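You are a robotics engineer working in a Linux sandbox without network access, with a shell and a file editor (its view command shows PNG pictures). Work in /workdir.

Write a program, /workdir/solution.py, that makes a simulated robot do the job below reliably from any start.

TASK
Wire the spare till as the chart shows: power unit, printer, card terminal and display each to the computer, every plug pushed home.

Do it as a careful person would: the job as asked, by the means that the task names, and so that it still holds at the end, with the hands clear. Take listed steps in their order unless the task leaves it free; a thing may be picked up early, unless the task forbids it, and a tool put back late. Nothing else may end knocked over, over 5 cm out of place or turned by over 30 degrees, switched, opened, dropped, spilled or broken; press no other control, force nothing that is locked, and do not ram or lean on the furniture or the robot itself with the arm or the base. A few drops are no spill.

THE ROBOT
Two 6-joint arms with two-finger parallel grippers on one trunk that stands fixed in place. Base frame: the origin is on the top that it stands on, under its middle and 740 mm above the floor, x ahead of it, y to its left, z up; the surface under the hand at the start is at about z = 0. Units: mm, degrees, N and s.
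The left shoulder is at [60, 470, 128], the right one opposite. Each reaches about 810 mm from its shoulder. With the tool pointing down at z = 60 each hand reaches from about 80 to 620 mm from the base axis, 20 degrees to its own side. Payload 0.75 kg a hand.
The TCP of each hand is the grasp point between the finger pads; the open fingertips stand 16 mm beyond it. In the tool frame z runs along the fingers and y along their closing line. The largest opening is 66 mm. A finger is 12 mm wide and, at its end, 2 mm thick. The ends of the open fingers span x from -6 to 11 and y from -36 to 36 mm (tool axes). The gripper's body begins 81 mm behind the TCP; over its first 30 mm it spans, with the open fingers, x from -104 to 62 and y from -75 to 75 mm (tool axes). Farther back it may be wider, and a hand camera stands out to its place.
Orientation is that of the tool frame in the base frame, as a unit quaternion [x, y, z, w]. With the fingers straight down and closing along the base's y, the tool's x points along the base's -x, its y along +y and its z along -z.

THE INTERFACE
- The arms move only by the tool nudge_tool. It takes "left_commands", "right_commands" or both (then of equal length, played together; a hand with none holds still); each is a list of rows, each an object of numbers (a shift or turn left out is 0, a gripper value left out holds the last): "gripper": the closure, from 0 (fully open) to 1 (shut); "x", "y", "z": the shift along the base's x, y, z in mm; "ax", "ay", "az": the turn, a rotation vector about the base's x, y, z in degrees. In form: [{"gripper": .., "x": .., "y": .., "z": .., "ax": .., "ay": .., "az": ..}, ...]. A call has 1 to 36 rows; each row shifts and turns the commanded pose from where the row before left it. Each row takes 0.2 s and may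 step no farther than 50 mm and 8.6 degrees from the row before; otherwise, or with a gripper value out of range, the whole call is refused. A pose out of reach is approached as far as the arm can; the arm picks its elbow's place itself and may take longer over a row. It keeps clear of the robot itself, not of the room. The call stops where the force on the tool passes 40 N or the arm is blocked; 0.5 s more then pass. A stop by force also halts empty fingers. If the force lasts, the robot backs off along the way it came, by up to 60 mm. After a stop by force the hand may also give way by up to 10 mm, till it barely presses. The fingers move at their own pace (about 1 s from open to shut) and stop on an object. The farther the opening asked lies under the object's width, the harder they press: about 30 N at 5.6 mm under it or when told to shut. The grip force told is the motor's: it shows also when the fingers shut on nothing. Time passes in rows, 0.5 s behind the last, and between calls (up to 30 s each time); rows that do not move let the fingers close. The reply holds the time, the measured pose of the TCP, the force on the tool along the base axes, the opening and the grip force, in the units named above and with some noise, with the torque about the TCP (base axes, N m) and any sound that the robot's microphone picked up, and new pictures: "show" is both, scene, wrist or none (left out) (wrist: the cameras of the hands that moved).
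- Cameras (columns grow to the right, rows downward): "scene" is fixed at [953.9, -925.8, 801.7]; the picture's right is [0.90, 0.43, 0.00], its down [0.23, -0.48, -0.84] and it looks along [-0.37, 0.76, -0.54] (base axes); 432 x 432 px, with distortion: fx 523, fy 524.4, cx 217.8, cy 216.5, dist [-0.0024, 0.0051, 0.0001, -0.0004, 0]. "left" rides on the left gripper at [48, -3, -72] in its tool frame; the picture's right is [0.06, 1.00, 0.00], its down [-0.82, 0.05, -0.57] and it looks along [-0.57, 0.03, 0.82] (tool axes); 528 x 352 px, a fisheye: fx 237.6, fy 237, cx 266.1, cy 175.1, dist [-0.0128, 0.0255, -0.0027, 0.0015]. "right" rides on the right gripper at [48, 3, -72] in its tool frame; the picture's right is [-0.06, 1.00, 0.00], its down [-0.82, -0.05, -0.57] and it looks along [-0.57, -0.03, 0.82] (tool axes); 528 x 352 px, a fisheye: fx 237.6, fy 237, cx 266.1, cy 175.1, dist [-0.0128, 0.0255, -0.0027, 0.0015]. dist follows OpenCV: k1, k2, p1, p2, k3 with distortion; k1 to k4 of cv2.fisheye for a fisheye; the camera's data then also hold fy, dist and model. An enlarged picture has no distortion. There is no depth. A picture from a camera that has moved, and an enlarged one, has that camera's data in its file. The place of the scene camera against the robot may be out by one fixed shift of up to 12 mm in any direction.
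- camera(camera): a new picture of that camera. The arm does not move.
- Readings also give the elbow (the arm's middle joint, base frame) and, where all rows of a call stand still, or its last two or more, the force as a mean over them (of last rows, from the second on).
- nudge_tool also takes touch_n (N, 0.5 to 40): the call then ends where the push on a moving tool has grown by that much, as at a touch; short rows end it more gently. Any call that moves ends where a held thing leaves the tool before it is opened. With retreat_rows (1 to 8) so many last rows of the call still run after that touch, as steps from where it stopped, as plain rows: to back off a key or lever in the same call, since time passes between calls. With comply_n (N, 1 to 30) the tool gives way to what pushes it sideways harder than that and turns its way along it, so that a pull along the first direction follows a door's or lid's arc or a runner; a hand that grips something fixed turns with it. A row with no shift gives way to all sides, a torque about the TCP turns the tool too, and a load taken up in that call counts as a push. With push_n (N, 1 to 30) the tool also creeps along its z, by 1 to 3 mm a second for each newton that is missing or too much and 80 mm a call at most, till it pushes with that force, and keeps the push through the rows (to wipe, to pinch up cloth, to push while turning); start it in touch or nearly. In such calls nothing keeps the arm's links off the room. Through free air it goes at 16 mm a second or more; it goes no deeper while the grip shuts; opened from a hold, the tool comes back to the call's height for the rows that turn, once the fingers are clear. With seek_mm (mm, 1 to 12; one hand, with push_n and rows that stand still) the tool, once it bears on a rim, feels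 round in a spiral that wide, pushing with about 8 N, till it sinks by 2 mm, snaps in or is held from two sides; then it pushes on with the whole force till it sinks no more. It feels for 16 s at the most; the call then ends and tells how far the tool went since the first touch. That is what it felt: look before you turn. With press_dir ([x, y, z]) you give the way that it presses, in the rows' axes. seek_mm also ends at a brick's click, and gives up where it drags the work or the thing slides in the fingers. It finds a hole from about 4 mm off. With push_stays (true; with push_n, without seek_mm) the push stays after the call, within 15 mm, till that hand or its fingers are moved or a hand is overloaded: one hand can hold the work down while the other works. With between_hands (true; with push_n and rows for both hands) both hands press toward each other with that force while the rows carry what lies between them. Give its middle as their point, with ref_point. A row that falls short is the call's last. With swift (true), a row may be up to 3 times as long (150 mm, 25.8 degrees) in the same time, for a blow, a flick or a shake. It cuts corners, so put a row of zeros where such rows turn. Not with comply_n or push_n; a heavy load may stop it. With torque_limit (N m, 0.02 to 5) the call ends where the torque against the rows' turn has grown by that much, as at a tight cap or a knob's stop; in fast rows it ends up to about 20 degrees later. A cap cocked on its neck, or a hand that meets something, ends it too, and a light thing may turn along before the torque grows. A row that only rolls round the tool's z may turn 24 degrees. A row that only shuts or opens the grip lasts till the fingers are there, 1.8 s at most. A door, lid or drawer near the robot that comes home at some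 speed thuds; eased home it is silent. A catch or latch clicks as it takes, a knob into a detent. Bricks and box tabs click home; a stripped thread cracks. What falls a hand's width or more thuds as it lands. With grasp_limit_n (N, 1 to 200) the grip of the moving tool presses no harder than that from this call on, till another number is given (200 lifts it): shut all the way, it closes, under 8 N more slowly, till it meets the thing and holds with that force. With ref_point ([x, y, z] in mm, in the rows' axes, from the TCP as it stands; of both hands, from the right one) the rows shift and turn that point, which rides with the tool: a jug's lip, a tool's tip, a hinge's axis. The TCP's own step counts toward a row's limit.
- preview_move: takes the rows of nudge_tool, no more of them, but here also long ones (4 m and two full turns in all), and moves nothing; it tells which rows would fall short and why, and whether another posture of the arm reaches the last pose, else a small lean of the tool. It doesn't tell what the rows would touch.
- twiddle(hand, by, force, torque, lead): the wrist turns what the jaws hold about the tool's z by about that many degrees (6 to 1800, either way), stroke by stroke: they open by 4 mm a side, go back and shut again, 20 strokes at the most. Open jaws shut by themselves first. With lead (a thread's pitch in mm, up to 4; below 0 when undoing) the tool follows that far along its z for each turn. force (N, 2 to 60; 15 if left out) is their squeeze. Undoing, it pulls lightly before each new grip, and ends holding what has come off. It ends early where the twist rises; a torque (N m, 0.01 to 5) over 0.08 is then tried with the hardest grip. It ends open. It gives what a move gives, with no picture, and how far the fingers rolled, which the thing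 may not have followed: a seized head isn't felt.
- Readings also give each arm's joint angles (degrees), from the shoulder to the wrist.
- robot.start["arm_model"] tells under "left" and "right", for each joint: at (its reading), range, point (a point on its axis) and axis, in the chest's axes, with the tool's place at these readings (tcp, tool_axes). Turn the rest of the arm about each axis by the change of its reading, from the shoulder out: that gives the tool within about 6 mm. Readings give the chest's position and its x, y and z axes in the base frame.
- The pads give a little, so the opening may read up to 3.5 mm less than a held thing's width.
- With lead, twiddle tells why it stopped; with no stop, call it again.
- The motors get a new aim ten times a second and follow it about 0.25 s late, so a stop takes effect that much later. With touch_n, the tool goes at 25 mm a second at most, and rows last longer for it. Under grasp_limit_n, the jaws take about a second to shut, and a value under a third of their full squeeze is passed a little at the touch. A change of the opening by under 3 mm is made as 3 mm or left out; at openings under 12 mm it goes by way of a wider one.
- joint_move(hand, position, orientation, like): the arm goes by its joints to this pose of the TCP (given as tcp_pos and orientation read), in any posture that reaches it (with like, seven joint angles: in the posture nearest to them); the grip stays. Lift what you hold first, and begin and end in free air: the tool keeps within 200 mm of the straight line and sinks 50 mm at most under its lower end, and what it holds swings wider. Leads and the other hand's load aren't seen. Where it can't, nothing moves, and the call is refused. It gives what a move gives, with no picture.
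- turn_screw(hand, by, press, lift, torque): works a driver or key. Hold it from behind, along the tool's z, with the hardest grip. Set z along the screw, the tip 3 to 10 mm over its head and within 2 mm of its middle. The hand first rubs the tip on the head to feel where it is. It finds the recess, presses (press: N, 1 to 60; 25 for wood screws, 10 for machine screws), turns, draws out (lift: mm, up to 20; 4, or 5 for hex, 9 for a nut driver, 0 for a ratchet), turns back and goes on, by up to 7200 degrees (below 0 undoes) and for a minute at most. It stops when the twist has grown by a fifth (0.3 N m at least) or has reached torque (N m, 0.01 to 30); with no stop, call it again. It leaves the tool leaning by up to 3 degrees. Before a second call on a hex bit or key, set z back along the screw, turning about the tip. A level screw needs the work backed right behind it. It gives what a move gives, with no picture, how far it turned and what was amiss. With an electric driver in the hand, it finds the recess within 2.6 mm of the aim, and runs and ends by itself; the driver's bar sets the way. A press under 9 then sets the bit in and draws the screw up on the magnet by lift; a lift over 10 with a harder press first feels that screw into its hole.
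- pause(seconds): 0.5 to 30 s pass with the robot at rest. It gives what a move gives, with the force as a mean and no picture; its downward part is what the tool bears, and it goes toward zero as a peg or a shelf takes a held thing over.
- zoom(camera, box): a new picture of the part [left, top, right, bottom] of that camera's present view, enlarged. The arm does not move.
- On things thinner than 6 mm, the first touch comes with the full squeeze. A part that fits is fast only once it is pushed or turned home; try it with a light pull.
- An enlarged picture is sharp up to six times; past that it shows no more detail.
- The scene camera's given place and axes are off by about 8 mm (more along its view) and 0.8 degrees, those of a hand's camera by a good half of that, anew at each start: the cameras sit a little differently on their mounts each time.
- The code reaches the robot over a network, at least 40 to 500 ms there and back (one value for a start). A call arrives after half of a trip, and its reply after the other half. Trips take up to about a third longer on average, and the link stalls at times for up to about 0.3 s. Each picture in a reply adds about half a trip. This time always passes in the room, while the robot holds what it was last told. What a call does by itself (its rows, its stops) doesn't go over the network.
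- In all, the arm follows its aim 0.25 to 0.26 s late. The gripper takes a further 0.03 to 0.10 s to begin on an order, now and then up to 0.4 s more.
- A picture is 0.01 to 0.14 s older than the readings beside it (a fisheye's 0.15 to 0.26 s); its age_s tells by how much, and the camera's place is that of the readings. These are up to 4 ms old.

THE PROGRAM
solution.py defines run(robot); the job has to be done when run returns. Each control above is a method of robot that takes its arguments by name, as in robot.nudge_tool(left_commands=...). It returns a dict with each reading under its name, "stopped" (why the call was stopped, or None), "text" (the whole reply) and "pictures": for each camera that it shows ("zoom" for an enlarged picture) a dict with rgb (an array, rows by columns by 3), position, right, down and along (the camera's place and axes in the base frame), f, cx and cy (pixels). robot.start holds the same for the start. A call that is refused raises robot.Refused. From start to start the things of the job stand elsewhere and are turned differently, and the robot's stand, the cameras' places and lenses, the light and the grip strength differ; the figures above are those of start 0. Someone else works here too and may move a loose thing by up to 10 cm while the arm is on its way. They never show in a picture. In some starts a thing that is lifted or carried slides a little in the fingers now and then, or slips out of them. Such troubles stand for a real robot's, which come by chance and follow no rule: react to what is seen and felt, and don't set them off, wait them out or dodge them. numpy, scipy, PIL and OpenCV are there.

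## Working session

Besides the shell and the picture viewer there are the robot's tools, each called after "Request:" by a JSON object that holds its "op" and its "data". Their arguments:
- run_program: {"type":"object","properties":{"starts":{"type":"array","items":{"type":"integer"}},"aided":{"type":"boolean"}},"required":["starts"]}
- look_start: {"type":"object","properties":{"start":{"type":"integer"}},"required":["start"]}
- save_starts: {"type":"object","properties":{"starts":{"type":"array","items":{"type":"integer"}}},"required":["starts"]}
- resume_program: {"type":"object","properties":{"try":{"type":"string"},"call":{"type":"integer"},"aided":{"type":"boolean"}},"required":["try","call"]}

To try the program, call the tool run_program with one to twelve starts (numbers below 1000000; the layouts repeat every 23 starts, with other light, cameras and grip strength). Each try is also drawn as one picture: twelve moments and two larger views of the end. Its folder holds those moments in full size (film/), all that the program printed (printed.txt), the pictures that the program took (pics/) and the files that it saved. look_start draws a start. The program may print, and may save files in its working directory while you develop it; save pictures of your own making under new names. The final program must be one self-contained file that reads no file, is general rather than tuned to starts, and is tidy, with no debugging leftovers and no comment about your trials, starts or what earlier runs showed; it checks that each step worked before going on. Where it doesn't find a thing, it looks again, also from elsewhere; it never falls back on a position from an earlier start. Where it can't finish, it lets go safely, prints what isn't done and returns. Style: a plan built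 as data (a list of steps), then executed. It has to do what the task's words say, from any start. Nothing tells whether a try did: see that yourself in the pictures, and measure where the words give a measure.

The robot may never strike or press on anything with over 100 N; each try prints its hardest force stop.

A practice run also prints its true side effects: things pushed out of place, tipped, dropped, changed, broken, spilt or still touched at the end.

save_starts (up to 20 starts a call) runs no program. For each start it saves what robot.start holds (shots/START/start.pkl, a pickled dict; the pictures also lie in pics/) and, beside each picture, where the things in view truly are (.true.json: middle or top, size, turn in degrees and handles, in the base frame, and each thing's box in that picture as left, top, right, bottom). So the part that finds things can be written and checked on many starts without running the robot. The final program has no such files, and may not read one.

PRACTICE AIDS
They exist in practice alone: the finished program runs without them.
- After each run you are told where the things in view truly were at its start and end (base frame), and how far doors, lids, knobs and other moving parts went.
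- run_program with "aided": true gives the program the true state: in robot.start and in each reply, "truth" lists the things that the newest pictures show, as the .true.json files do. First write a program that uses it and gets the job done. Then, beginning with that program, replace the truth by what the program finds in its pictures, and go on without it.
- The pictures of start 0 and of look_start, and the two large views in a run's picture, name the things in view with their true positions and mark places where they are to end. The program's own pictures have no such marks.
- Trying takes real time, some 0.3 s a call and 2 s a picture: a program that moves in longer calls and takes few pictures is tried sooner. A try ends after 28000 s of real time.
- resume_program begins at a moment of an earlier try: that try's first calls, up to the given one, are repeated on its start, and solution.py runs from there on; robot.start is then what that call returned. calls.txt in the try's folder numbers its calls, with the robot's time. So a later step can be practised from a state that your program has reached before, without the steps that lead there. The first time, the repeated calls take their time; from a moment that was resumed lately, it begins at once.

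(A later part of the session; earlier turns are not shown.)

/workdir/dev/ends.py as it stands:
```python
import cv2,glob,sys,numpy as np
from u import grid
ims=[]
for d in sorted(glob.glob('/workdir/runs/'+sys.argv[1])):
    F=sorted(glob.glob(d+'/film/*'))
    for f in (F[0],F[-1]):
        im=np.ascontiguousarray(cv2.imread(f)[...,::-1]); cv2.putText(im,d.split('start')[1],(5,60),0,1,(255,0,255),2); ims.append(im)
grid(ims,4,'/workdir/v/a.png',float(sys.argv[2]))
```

Request:
{"op": "run_program", "data": {"starts": [1048,1049,1050,1051,1052,1053,1054,1055,1056,1057,1058,1059]}}

```text
start 1048: the program ran to its end; ended at 1610 s after 1013 calls; force stops 1, the hardest at 40 N; side effects: none; picture: runs/080_start1048/film.png
truly, at the start (base frame, mm): red lead middle [464.0, 74.0, 3.0]; red plug middle [526.0, -32.0, 6.0], turned -146.0 degrees; red plug middle [487.0, -59.0, 6.0], turned -146.0 degrees; blue lead middle [636.0, 173.0, 3.0]; blue plug middle [595.0, 48.0, 6.0], turned 152.0 degrees; blue plug middle [553.0, 70.0, 6.0], turned 152.0 degrees; yellow lead middle [522.0, -279.0, 3.0]; yellow plug middle [516.0, -146.0, 6.0], turned 13.0 degrees; yellow plug middle [468.0, -155.0, 6.0], turned 14.0 degrees; green lead middle [583.0, -371.0, 4.0]; green plug middle [621.0, -235.0, 6.0], turned -7.0 degrees; green plug middle [573.0, -250.0, 6.0], turned -12.0 degrees; wiring chart middle [149.0, -180.0, 210.0], turned 96.0 degrees
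truly, at the end (base frame, mm): red lead middle [555.0, -253.0, 18.0]; red plug middle [440.0, -360.0, 36.0], turned 90.0 degrees; red plug middle [440.0, -128.0, 36.0], turned 90.0 degrees; blue lead middle [564.0, -163.0, 15.0]; blue plug middle [441.0, -245.0, 36.0], turned 90.0 degrees; blue plug middle [441.0, -76.0, 36.0], turned 90.0 degrees; yellow lead middle [565.0, 55.0, 17.0]; yellow plug middle [439.0, 129.0, 36.0], turned 88.0 degrees; yellow plug middle [439.0, -24.0, 36.0], turned 89.0 degrees; green lead middle [559.0, 139.0, 20.0]; green plug middle [441.0, 250.0, 36.0], turned 90.0 degrees; green plug middle [441.0, 28.0, 37.0], turned 90.0 degrees

start 1049: the program ran to its end; ended at 1523 s after 959 calls; force stops 0; side effects: none; picture: runs/080_start1049/film.png
truly, at the start (base frame, mm): red lead middle [464.0, 235.0, 3.0]; red plug middle [513.0, 122.0, 6.0], turned -153.0 degrees; red plug middle [470.0, 100.0, 6.0], turned -153.0 degrees; blue lead middle [553.0, 286.0, 3.0]; blue plug middle [606.0, 165.0, 6.0], turned -167.0 degrees; blue plug middle [559.0, 154.0, 6.0], turned -167.0 degrees; yellow lead middle [468.0, -149.0, 3.0]; yellow plug middle [534.0, -41.0, 6.0], turned -35.0 degrees; yellow plug middle [494.0, -14.0, 6.0], turned -35.0 degrees; green lead middle [593.0, -245.0, 3.0]; green plug middle [607.0, -114.0, 6.0], turned 5.0 degrees; green plug middle [559.0, -118.0, 6.0], turned 5.0 degrees; wiring chart middle [148.0, -89.0, 210.0], turned 87.0 degrees
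truly, at the end (base frame, mm): red lead middle [556.0, -203.0, 16.0]; red plug middle [440.0, -310.0, 35.0], turned 90.0 degrees; red plug middle [440.0, -78.0, 35.0], turned 90.0 degrees; blue lead middle [564.0, -110.0, 15.0]; blue plug middle [441.0, -195.0, 35.0], turned 90.0 degrees; blue plug middle [441.0, -26.0, 36.0], turned 89.0 degrees; yellow lead middle [564.0, 117.0, 17.0]; yellow plug middle [439.0, 180.0, 36.0], turned 90.0 degrees; yellow plug middle [439.0, 26.0, 36.0], turned 90.0 degrees; green lead middle [559.0, 190.0, 18.0]; green plug middle [441.0, 300.0, 36.0], turned 90.0 degrees; green plug middle [441.0, 78.0, 36.0], turned 90.0 degrees

start 1050: the program ran to its end; ended at 1706 s after 1065 calls; force stops 0; side effects: none; picture: runs/080_start1050/film.png
truly, at the start (base frame, mm): red lead middle [488.0, 125.0, 3.0]; red plug middle [523.0, -2.0, 6.0], turned -175.0 degrees; red plug middle [476.0, -6.0, 6.0], turned -175.0 degrees; blue lead middle [617.0, 144.0, 3.0]; blue plug middle [636.0, 13.0, 6.0], turned 178.0 degrees; blue plug middle [588.0, 15.0, 6.0], turned 178.0 degrees; yellow lead middle [455.0, -346.0, 3.0]; yellow plug middle [503.0, -233.0, 6.0], turned -30.0 degrees; yellow plug middle [461.0, -209.0, 6.0], turned -30.0 degrees; green lead middle [553.0, -212.0, 3.0]; green plug middle [519.0, -85.0, 6.0], turned 23.0 degrees; green plug middle [475.0, -104.0, 6.0], turned 23.0 degrees; wiring chart middle [168.0, -184.0, 210.0], turned 89.0 degrees
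truly, at the end (base frame, mm): red lead middle [557.0, -294.0, 16.0]; red plug middle [440.0, -410.0, 35.0], turned 90.0 degrees; red plug middle [440.0, -178.0, 35.0], turned 90.0 degrees; blue lead middle [563.0, -213.0, 12.0]; blue plug middle [441.0, -295.0, 36.0], turned 90.0 degrees; blue plug middle [441.0, -126.0, 35.0], turned 89.0 degrees; yellow lead middle [564.0, 16.0, 15.0]; yellow plug middle [439.0, 80.0, 36.0], turned 90.0 degrees; yellow plug middle [439.0, -73.0, 36.0], turned 92.0 degrees; green lead middle [559.0, 92.0, 16.0]; green plug middle [441.0, 200.0, 35.0], turned 90.0 degrees; green plug middle [441.0, -22.0, 35.0], turned 90.0 degrees
Setback in trying to clear the yellow lead away: the cord is not where it was seen
Setback in trying to connect the card terminal: the plug is not between the fingers
Setback in trying to connect the card terminal: the plug is not between the fingers

start 1051: the program ran to its end; ended at 1518 s after 912 calls; force stops 0; side effects: none; picture: runs/080_start1051/film.png
truly, at the start (base frame, mm): red lead middle [466.0, 161.0, 3.0]; red plug middle [474.0, 25.0, 6.0], turned 157.0 degrees; red plug middle [430.0, 44.0, 6.0], turned 157.0 degrees; blue lead middle [536.0, 303.0, 3.0]; blue plug middle [547.0, 171.0, 6.0], turned 174.0 degrees; blue plug middle [499.0, 176.0, 6.0], turned 174.0 degrees; yellow lead middle [436.0, -219.0, 3.0]; yellow plug middle [459.0, -87.0, 6.0], turned 0.0 degrees; yellow plug middle [411.0, -88.0, 6.0], turned 0.0 degrees; green lead middle [538.0, -179.0, 3.0]; green plug middle [562.0, -49.0, 6.0], turned 0.0 degrees; green plug middle [514.0, -49.0, 6.0], turned 0.0 degrees; wiring chart middle [139.0, 6.0, 210.0], turned 92.0 degrees
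truly, at the end (base frame, mm): red lead middle [505.0, -183.0, 16.0]; red plug middle [391.0, -310.0, 35.0], turned 90.0 degrees; red plug middle [391.0, -78.0, 35.0], turned 91.0 degrees; blue lead middle [514.0, -111.0, 15.0]; blue plug middle [391.0, -195.0, 35.0], turned 90.0 degrees; blue plug middle [391.0, -26.0, 36.0], turned 90.0 degrees; yellow lead middle [514.0, 98.0, 14.0]; yellow plug middle [389.0, 180.0, 35.0], turned 90.0 degrees; yellow plug middle [389.0, 26.0, 36.0], turned 90.0 degrees; green lead middle [509.0, 189.0, 16.0]; green plug middle [391.0, 300.0, 36.0], turned 90.0 degrees; green plug middle [391.0, 78.0, 35.0], turned 90.0 degrees

start 1052: the program ran to its end; ended at 1850 s after 1079 calls; force stops 0; side effects: none; picture: runs/080_start1052/film.png
truly, at the start (base frame, mm): red lead middle [474.0, 147.0, 3.0]; red plug middle [533.0, 29.0, 6.0], turned -164.0 degrees; red plug middle [487.0, 16.0, 6.0], turned -164.0 degrees; blue lead middle [671.0, 183.0, -1.0]; blue plug middle [629.0, 58.0, 6.0], turned 151.0 degrees; blue plug middle [587.0, 81.0, 6.0], turned 151.0 degrees; yellow lead middle [519.0, -315.0, 4.0]; yellow plug middle [526.0, -181.0, 6.0], turned 3.0 degrees; yellow plug middle [477.0, -188.0, 6.0], turned 10.0 degrees; green lead middle [532.0, -260.0, 3.0]; green plug middle [622.0, -165.0, 6.0], turned -34.0 degrees; green plug middle [583.0, -137.0, 6.0], turned -33.0 degrees; wiring chart middle [184.0, 61.0, 210.0], turned 75.0 degrees
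truly, at the end (base frame, mm): red lead middle [557.0, -246.0, 17.0]; red plug middle [440.0, -360.0, 35.0], turned 90.0 degrees; red plug middle [440.0, -128.0, 36.0], turned 90.0 degrees; blue lead middle [564.0, -160.0, 16.0]; blue plug middle [441.0, -245.0, 35.0], turned 91.0 degrees; blue plug middle [441.0, -76.0, 36.0], turned 89.0 degrees; yellow lead middle [563.0, 56.0, 17.0]; yellow plug middle [439.0, 130.0, 36.0], turned 90.0 degrees; yellow plug middle [439.0, -24.0, 36.0], turned 90.0 degrees; green lead middle [559.0, 139.0, 19.0]; green plug middle [441.0, 250.0, 36.0], turned 90.0 degrees; green plug middle [441.0, 28.0, 37.0], turned 90.0 degrees

start 1053: the program ran to its end; ended at 1709 s after 966 calls; force stops 0; side effects: none; picture: runs/080_start1053/film.png
truly, at the start (base frame, mm): red lead middle [502.0, 93.0, 3.0]; red plug middle [552.0, -36.0, 6.0], turned -169.0 degrees; red plug middle [501.0, -33.0, 6.0], turned -165.0 degrees; blue lead middle [514.0, 161.0, 4.0]; blue plug middle [596.0, 58.0, 6.0], turned -150.0 degrees; blue plug middle [554.0, 34.0, 6.0], turned -151.0 degrees; yellow lead middle [458.0, -282.0, 3.0]; yellow plug middle [501.0, -161.0, 6.0], turned -20.0 degrees; yellow plug middle [456.0, -145.0, 6.0], turned -20.0 degrees; green lead middle [614.0, -260.0, 3.0]; green plug middle [640.0, -130.0, 6.0], turned -1.0 degrees; green plug middle [592.0, -129.0, 6.0], turned -1.0 degrees; wiring chart middle [146.0, -140.0, 210.0], turned 94.0 degrees
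truly, at the end (base frame, mm): red lead middle [557.0, -245.0, 17.0]; red plug middle [440.0, -360.0, 36.0], turned 90.0 degrees; red plug middle [441.0, -128.0, 35.0], turned 90.0 degrees; blue lead middle [561.0, -157.0, 12.0]; blue plug middle [441.0, -244.0, 36.0], turned 92.0 degrees; blue plug middle [441.0, -76.0, 35.0], turned 90.0 degrees; yellow lead middle [564.0, 68.0, 17.0]; yellow plug middle [439.0, 130.0, 36.0], turned 90.0 degrees; yellow plug middle [439.0, -24.0, 36.0], turned 91.0 degrees; green lead middle [559.0, 140.0, 17.0]; green plug middle [441.0, 250.0, 36.0], turned 90.0 degrees; green plug middle [441.0, 28.0, 35.0], turned 90.0 degrees

start 1054: the program ran to its end; ended at 1824 s after 993 calls; force stops 0; side effects: none; picture: runs/080_start1054/film.png
truly, at the start (base frame, mm): red lead middle [504.0, 2.0, 3.0]; red plug middle [531.0, -128.0, 6.0], turned -179.0 degrees; red plug middle [483.0, -129.0, 6.0], turned -179.0 degrees; blue lead middle [626.0, -25.0, 3.0]; blue plug middle [644.0, -156.0, 6.0], turned 177.0 degrees; blue plug middle [596.0, -154.0, 6.0], turned 177.0 degrees; yellow lead middle [479.0, -373.0, 3.0]; yellow plug middle [525.0, -250.0, 6.0], turned -15.0 degrees; yellow plug middle [479.0, -237.0, 6.0], turned -15.0 degrees; green lead middle [602.0, -451.0, 3.0]; green plug middle [611.0, -319.0, 6.0], turned 7.0 degrees; green plug middle [563.0, -324.0, 6.0], turned 7.0 degrees; wiring chart middle [191.0, -36.0, 210.0], turned 95.0 degrees
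truly, at the end (base frame, mm): red lead middle [557.0, -343.0, 16.0]; red plug middle [441.0, -460.0, 35.0], turned 90.0 degrees; red plug middle [441.0, -228.0, 35.0], turned 90.0 degrees; blue lead middle [564.0, -262.0, 16.0]; blue plug middle [441.0, -345.0, 36.0], turned 91.0 degrees; blue plug middle [441.0, -176.0, 35.0], turned 90.0 degrees; yellow lead middle [563.0, -56.0, 15.0]; yellow plug middle [439.0, 30.0, 36.0], turned 91.0 degrees; yellow plug middle [439.0, -124.0, 36.0], turned 91.0 degrees; green lead middle [559.0, 39.0, 17.0]; green plug middle [441.0, 150.0, 36.0], turned 90.0 degrees; green plug middle [441.0, -72.0, 36.0], turned 90.0 degrees

start 1055: the program ran to its end; ended at 1327 s after 881 calls; force stops 0; side effects: none; picture: runs/080_start1055/film.png
truly, at the start (base frame, mm): red lead middle [462.0, 139.0, 3.0]; red plug middle [508.0, 20.0, 6.0], turned -162.0 degrees; red plug middle [463.0, 5.0, 6.0], turned -162.0 degrees; blue lead middle [515.0, 24.0, 3.0]; blue plug middle [518.0, -108.0, 6.0], turned 171.0 degrees; blue plug middle [470.0, -100.0, 6.0], turned 171.0 degrees; yellow lead middle [458.0, -353.0, 3.0]; yellow plug middle [507.0, -236.0, 6.0], turned -25.0 degrees; yellow plug middle [463.0, -215.0, 6.0], turned -25.0 degrees; green lead middle [635.0, -311.0, 3.0]; green plug middle [621.0, -180.0, 6.0], turned 16.0 degrees; green plug middle [575.0, -193.0, 6.0], turned 16.0 degrees; wiring chart middle [83.0, -176.0, 210.0], turned 39.0 degrees
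truly, at the end (base frame, mm): red lead middle [556.0, -300.0, 16.0]; red plug middle [440.0, -410.0, 35.0], turned 91.0 degrees; red plug middle [441.0, -178.0, 35.0], turned 90.0 degrees; blue lead middle [564.0, -212.0, 17.0]; blue plug middle [441.0, -295.0, 35.0], turned 91.0 degrees; blue plug middle [441.0, -126.0, 36.0], turned 90.0 degrees; yellow lead middle [563.0, 18.0, 17.0]; yellow plug middle [439.0, 80.0, 36.0], turned 90.0 degrees; yellow plug middle [439.0, -74.0, 36.0], turned 90.0 degrees; green lead middle [559.0, 89.0, 19.0]; green plug middle [441.0, 200.0, 36.0], turned 90.0 degrees; green plug middle [441.0, -22.0, 37.0], turned 89.0 degrees

start 1056: the program ran to its end; ended at 1515 s after 895 calls; force stops 1, the hardest at 40 N; side effects: none; picture: runs/080_start1056/film.png
truly, at the start (base frame, mm): red lead middle [554.0, 326.0, 3.0]; red plug middle [522.0, 198.0, 6.0], turned 156.0 degrees; red plug middle [478.0, 218.0, 6.0], turned 156.0 degrees; blue lead middle [652.0, 174.0, 2.0]; blue plug middle [631.0, 43.0, 6.0], turned 160.0 degrees; blue plug middle [586.0, 60.0, 6.0], turned 160.0 degrees; yellow lead middle [469.0, -161.0, 3.0]; yellow plug middle [503.0, -31.0, 6.0], turned -5.0 degrees; yellow plug middle [456.0, -27.0, 6.0], turned -5.0 degrees; green lead middle [618.0, -192.0, 3.0]; green plug middle [642.0, -62.0, 6.0], turned 0.0 degrees; green plug middle [594.0, -62.0, 6.0], turned 0.0 degrees; wiring chart middle [213.0, 13.0, 210.0], turned 94.0 degrees
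truly, at the end (base frame, mm): red lead middle [557.0, -144.0, 17.0]; red plug middle [440.0, -260.0, 36.0], turned 90.0 degrees; red plug middle [440.0, -28.0, 36.0], turned 90.0 degrees; blue lead middle [564.0, -68.0, 15.0]; blue plug middle [441.0, -145.0, 36.0], turned 90.0 degrees; blue plug middle [442.0, 24.0, 36.0], turned 90.0 degrees; yellow lead middle [565.0, 157.0, 16.0]; yellow plug middle [439.0, 230.0, 36.0], turned 90.0 degrees; yellow plug middle [439.0, 76.0, 36.0], turned 91.0 degrees; green lead middle [559.0, 241.0, 18.0]; green plug middle [441.0, 350.0, 36.0], turned 90.0 degrees; green plug middle [441.0, 128.0, 36.0], turned 90.0 degrees

start 1057: the program ran to its end; ended at 1457 s after 1023 calls; force stops 4, the hardest at 40 N; side effects: none; picture: runs/080_start1057/film.png
truly, at the start (base frame, mm): red lead middle [468.0, 124.0, 3.0]; red plug middle [509.0, -1.0, 6.0], turned -171.0 degrees; red plug middle [461.0, -9.0, 6.0], turned -171.0 degrees; blue lead middle [586.0, 157.0, 3.0]; blue plug middle [617.0, 28.0, 6.0], turned -177.0 degrees; blue plug middle [569.0, 26.0, 6.0], turned -177.0 degrees; yellow lead middle [465.0, -325.0, 3.0]; yellow plug middle [520.0, -208.0, 6.0], turned -25.0 degrees; yellow plug middle [476.0, -188.0, 6.0], turned -25.0 degrees; green lead middle [582.0, -241.0, 3.0]; green plug middle [614.0, -113.0, 6.0], turned -3.0 degrees; green plug middle [566.0, -110.0, 6.0], turned -3.0 degrees; wiring chart middle [158.0, -108.0, 210.0], turned 98.0 degrees
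truly, at the end (base frame, mm): red lead middle [558.0, -247.0, 18.0]; red plug middle [440.0, -360.0, 36.0], turned 91.0 degrees; red plug middle [441.0, -129.0, 37.0], turned 86.0 degrees; blue lead middle [564.0, -161.0, 13.0]; blue plug middle [441.0, -245.0, 35.0], turned 91.0 degrees; blue plug middle [441.0, -77.0, 35.0], turned 89.0 degrees; yellow lead middle [564.0, 68.0, 16.0]; yellow plug middle [439.0, 130.0, 36.0], turned 89.0 degrees; yellow plug middle [439.0, -24.0, 36.0], turned 90.0 degrees; green lead middle [559.0, 140.0, 17.0]; green plug middle [441.0, 250.0, 35.0], turned 89.0 degrees; green plug middle [441.0, 28.0, 36.0], turned 90.0 degrees
Setback in trying to finish connecting the power unit: the plug sticks in its socket without having snapped home

start 1058: the program ran to its end; ended at 1687 s after 970 calls; force stops 1, the hardest at 40 N; side effects: none; picture: runs/080_start1058/film.png
truly, at the start (base frame, mm): red lead middle [473.0, 280.0, 3.0]; red plug middle [504.0, 152.0, 6.0], turned -177.0 degrees; red plug middle [456.0, 149.0, 6.0], turned -177.0 degrees; blue lead middle [555.0, 243.0, 3.0]; blue plug middle [614.0, 124.0, 6.0], turned -164.0 degrees; blue plug middle [567.0, 111.0, 6.0], turned -164.0 degrees; yellow lead middle [526.0, -241.0, 3.0]; yellow plug middle [531.0, -108.0, 6.0], turned 8.0 degrees; yellow plug middle [484.0, -114.0, 6.0], turned 8.0 degrees; green lead middle [575.0, -120.0, 3.0]; green plug middle [563.0, 11.0, 6.0], turned 13.0 degrees; green plug middle [517.0, 0.0, 6.0], turned 13.0 degrees; wiring chart middle [169.0, -50.0, 210.0], turned 86.0 degrees
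truly, at the end (base frame, mm): red lead middle [557.0, -195.0, 17.0]; red plug middle [440.0, -310.0, 36.0], turned 90.0 degrees; red plug middle [440.0, -78.0, 36.0], turned 90.0 degrees; blue lead middle [564.0, -111.0, 16.0]; blue plug middle [441.0, -195.0, 36.0], turned 91.0 degrees; blue plug middle [441.0, -27.0, 35.0], turned 88.0 degrees; yellow lead middle [566.0, 101.0, 16.0]; yellow plug middle [439.0, 180.0, 35.0], turned 90.0 degrees; yellow plug middle [440.0, 26.0, 36.0], turned 91.0 degrees; green lead middle [559.0, 191.0, 17.0]; green plug middle [441.0, 299.0, 35.0], turned 89.0 degrees; green plug middle [441.0, 78.0, 36.0], turned 90.0 degrees

start 1059: the program ran to its end; ended at 1789 s after 993 calls; force stops 1, the hardest at 40 N; side effects: none; picture: runs/080_start1059/film.png
truly, at the start (base frame, mm): red lead middle [459.0, 217.0, 3.0]; red plug middle [515.0, 109.0, 6.0], turned -147.0 degrees; red plug middle [475.0, 82.0, 6.0], turned -147.0 degrees; blue lead middle [642.0, 111.0, 3.0]; blue plug middle [617.0, -18.0, 6.0], turned 158.0 degrees; blue plug middle [572.0, -1.0, 6.0], turned 158.0 degrees; yellow lead middle [554.0, -330.0, 4.0]; yellow plug middle [526.0, -197.0, 6.0], turned 20.0 degrees; yellow plug middle [483.0, -219.0, 6.0], turned 20.0 degrees; green lead middle [586.0, -346.0, 3.0]; green plug middle [626.0, -220.0, 6.0], turned -7.0 degrees; green plug middle [579.0, -215.0, 6.0], turned -5.0 degrees; wiring chart middle [150.0, 80.0, 210.0], turned 92.0 degrees
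truly, at the end (base frame, mm): red lead middle [555.0, -254.0, 16.0]; red plug middle [440.0, -360.0, 36.0], turned 90.0 degrees; red plug middle [441.0, -128.0, 35.0], turned 90.0 degrees; blue lead middle [564.0, -159.0, 15.0]; blue plug middle [441.0, -245.0, 36.0], turned 90.0 degrees; blue plug middle [441.0, -76.0, 36.0], turned 90.0 degrees; yellow lead middle [564.0, 58.0, 16.0]; yellow plug middle [439.0, 130.0, 36.0], turned 90.0 degrees; yellow plug middle [439.0, -24.0, 36.0], turned 90.0 degrees; green lead middle [559.0, 140.0, 18.0]; green plug middle [441.0, 250.0, 36.0], turned 90.0 degrees; green plug middle [441.0, 28.0, 36.0], turned 90.0 degrees
```

```bash
cd /workdir/dev; python ends.py '080*' 0.7; cp ../v/a.png ../v/ends.png; grep -vE ' s (nudge_tool|zoom)$' ../runs/080_start1057/calls.txt | cut -c1-200 | tail -20; cat raw.py; python raw.py 080_start1057 1290 1420 5 0.7
```

```text
318 503.4 s joint_move
371 563.5 s joint_move
401 625.9 s joint_move
431 696.5 s joint_move
481 761.3 s joint_move
528 818.1 s joint_move
559 871.0 s joint_move
611 930.2 s joint_move
640 968.9 s joint_move
687 1026.4 s joint_move
717 1079.1 s joint_move
747 1119.9 s joint_move
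794 1177.6 s joint_move
838 1232.1 s joint_move
879 1278.6 s joint_move
921 1322.5 s joint_move
944 1346.2 s joint_move
965 1368.1 s joint_move
979 1390.6 s joint_move
989 1416.2 s joint_move
import cv2,glob,sys,json,numpy as np
from u import grid
d='/workdir/runs/'+sys.argv[1]; a,b=map(float,sys.argv[2:4])
T={int(l.split()[0]):float(l.split()[1]) for l in open(d+'/calls.txt')}
sc=json.load(open(d+'/pics/000_scene.json'))
ims=[]
for f in sorted(glob.glob(d+'/pics/*_zoom.png'),key=lambda f:int(f.split('/')[-1].split('_')[0])):
    n=int(f.split('/')[-1].split('_')[0]); t=T.get(n-1,0)
    if not a<=t<=b: continue
    j=json.load(open(f[:-3]+'json'))
    k=[k for k in j if 'pos' in k][0]
    if np.linalg.norm(np.subtract(j[k],sc[k]))<1: continue
    im=np.ascontiguousarray(cv2.resize(cv2.imread(f),(528,528))[...,::-1]); cv2.putText(im,f'{n-1} {t:.0f}s',(5,40),0,1.3,(255,0,255),3); ims.append(im)
print(len(ims))
grid(ims,int(sys.argv[4]),'/workdir/v/a.png',float(sys.argv[5]))
1
```

View /workdir/v/ends.png

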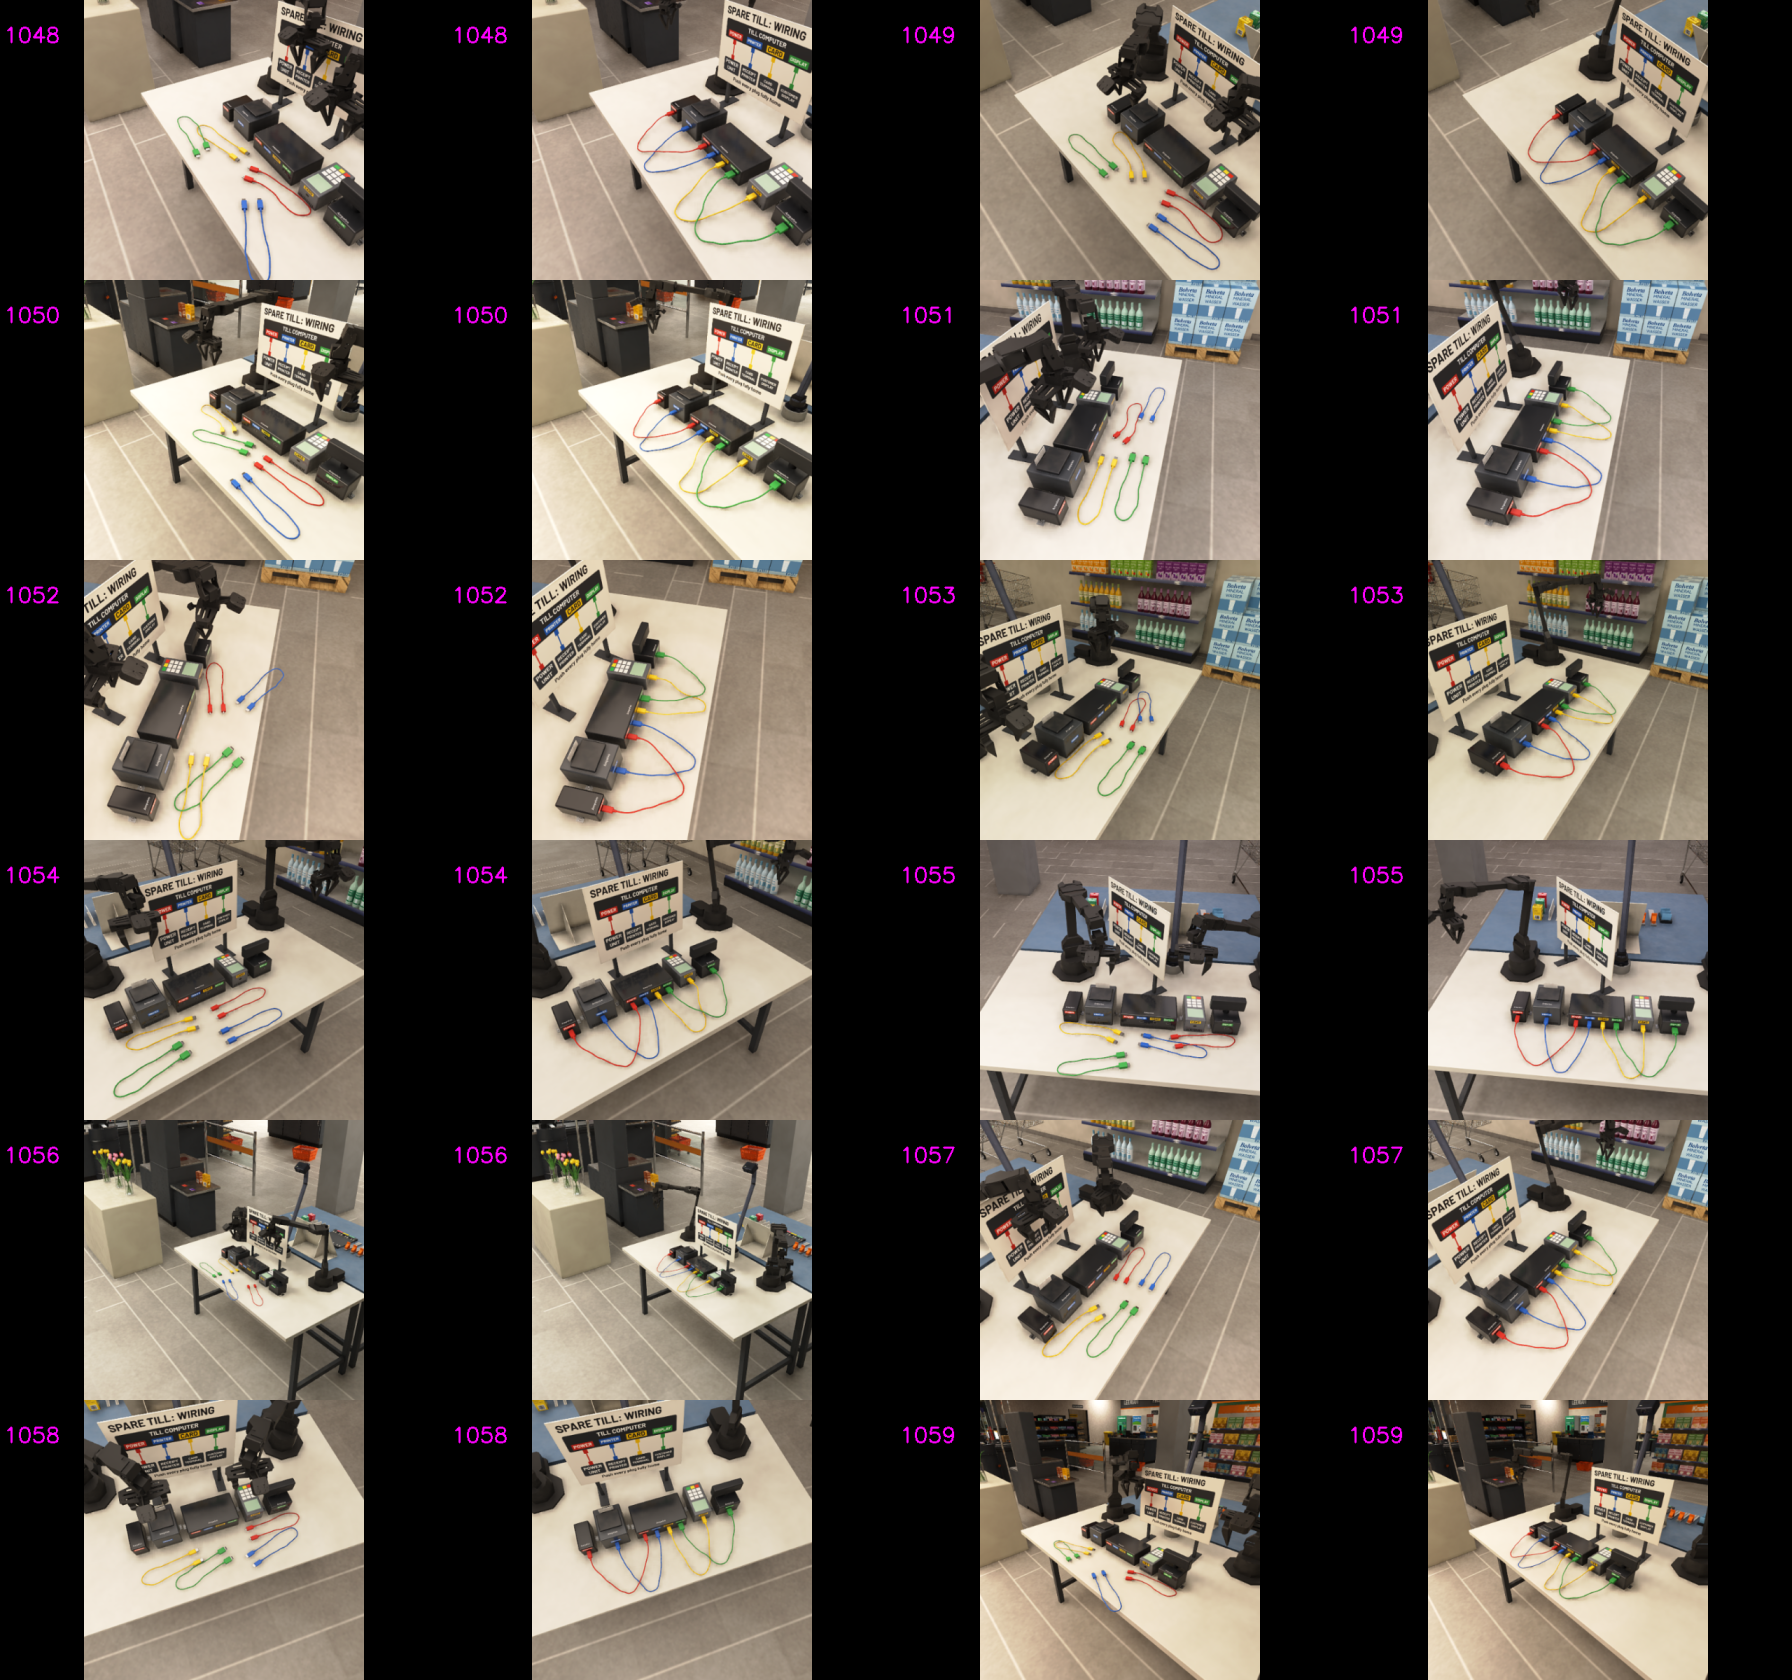

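View /workdir/v/a.png

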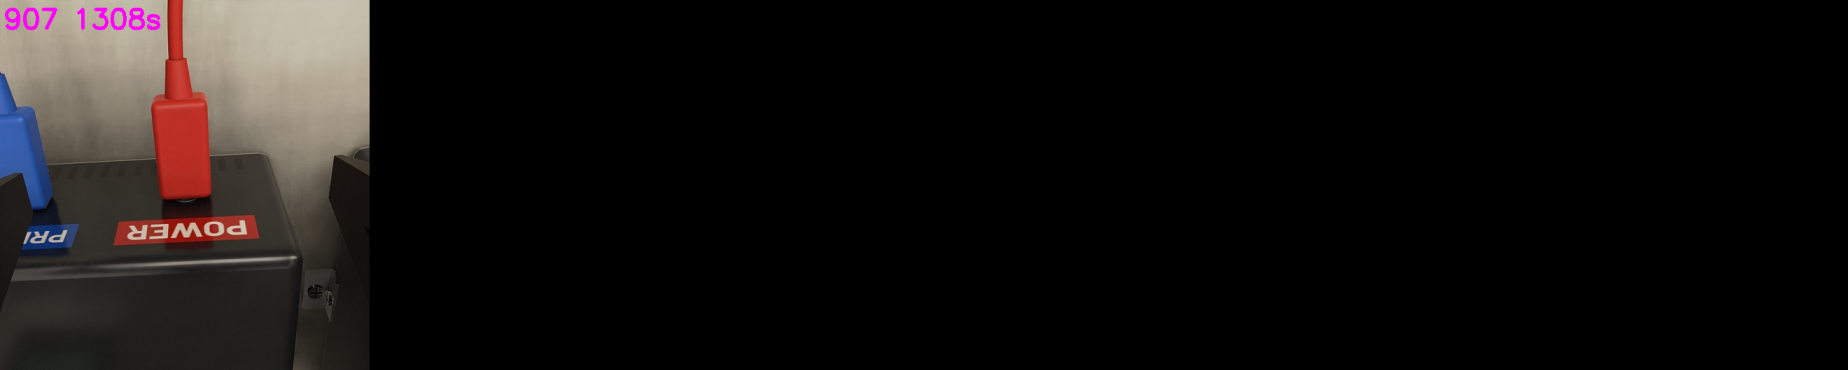

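```bash
cd /workdir; cmp solution.py runs/080_start1059/solution.py && cmp solution.py runs/079_start1036/solution.py && echo same; grep -nE 'DBG|truth|pickle|[^.f] open\(|import (os|sys|time)|/workdir|imwrite|TODO' solution.py; grep -n 'print(' solution.py; grep -niE '(#|""").*\b(start [0-9]|trial|layout|earlier run)' solution.py
```

```text
same
1785:                print(f"Setback in trying to {purpose}: {trouble}")
2357:            print(f"Not done: {step.purpose}")
2369:            print(f"Not done: the {DEVICES[colour]} is not connected")
```

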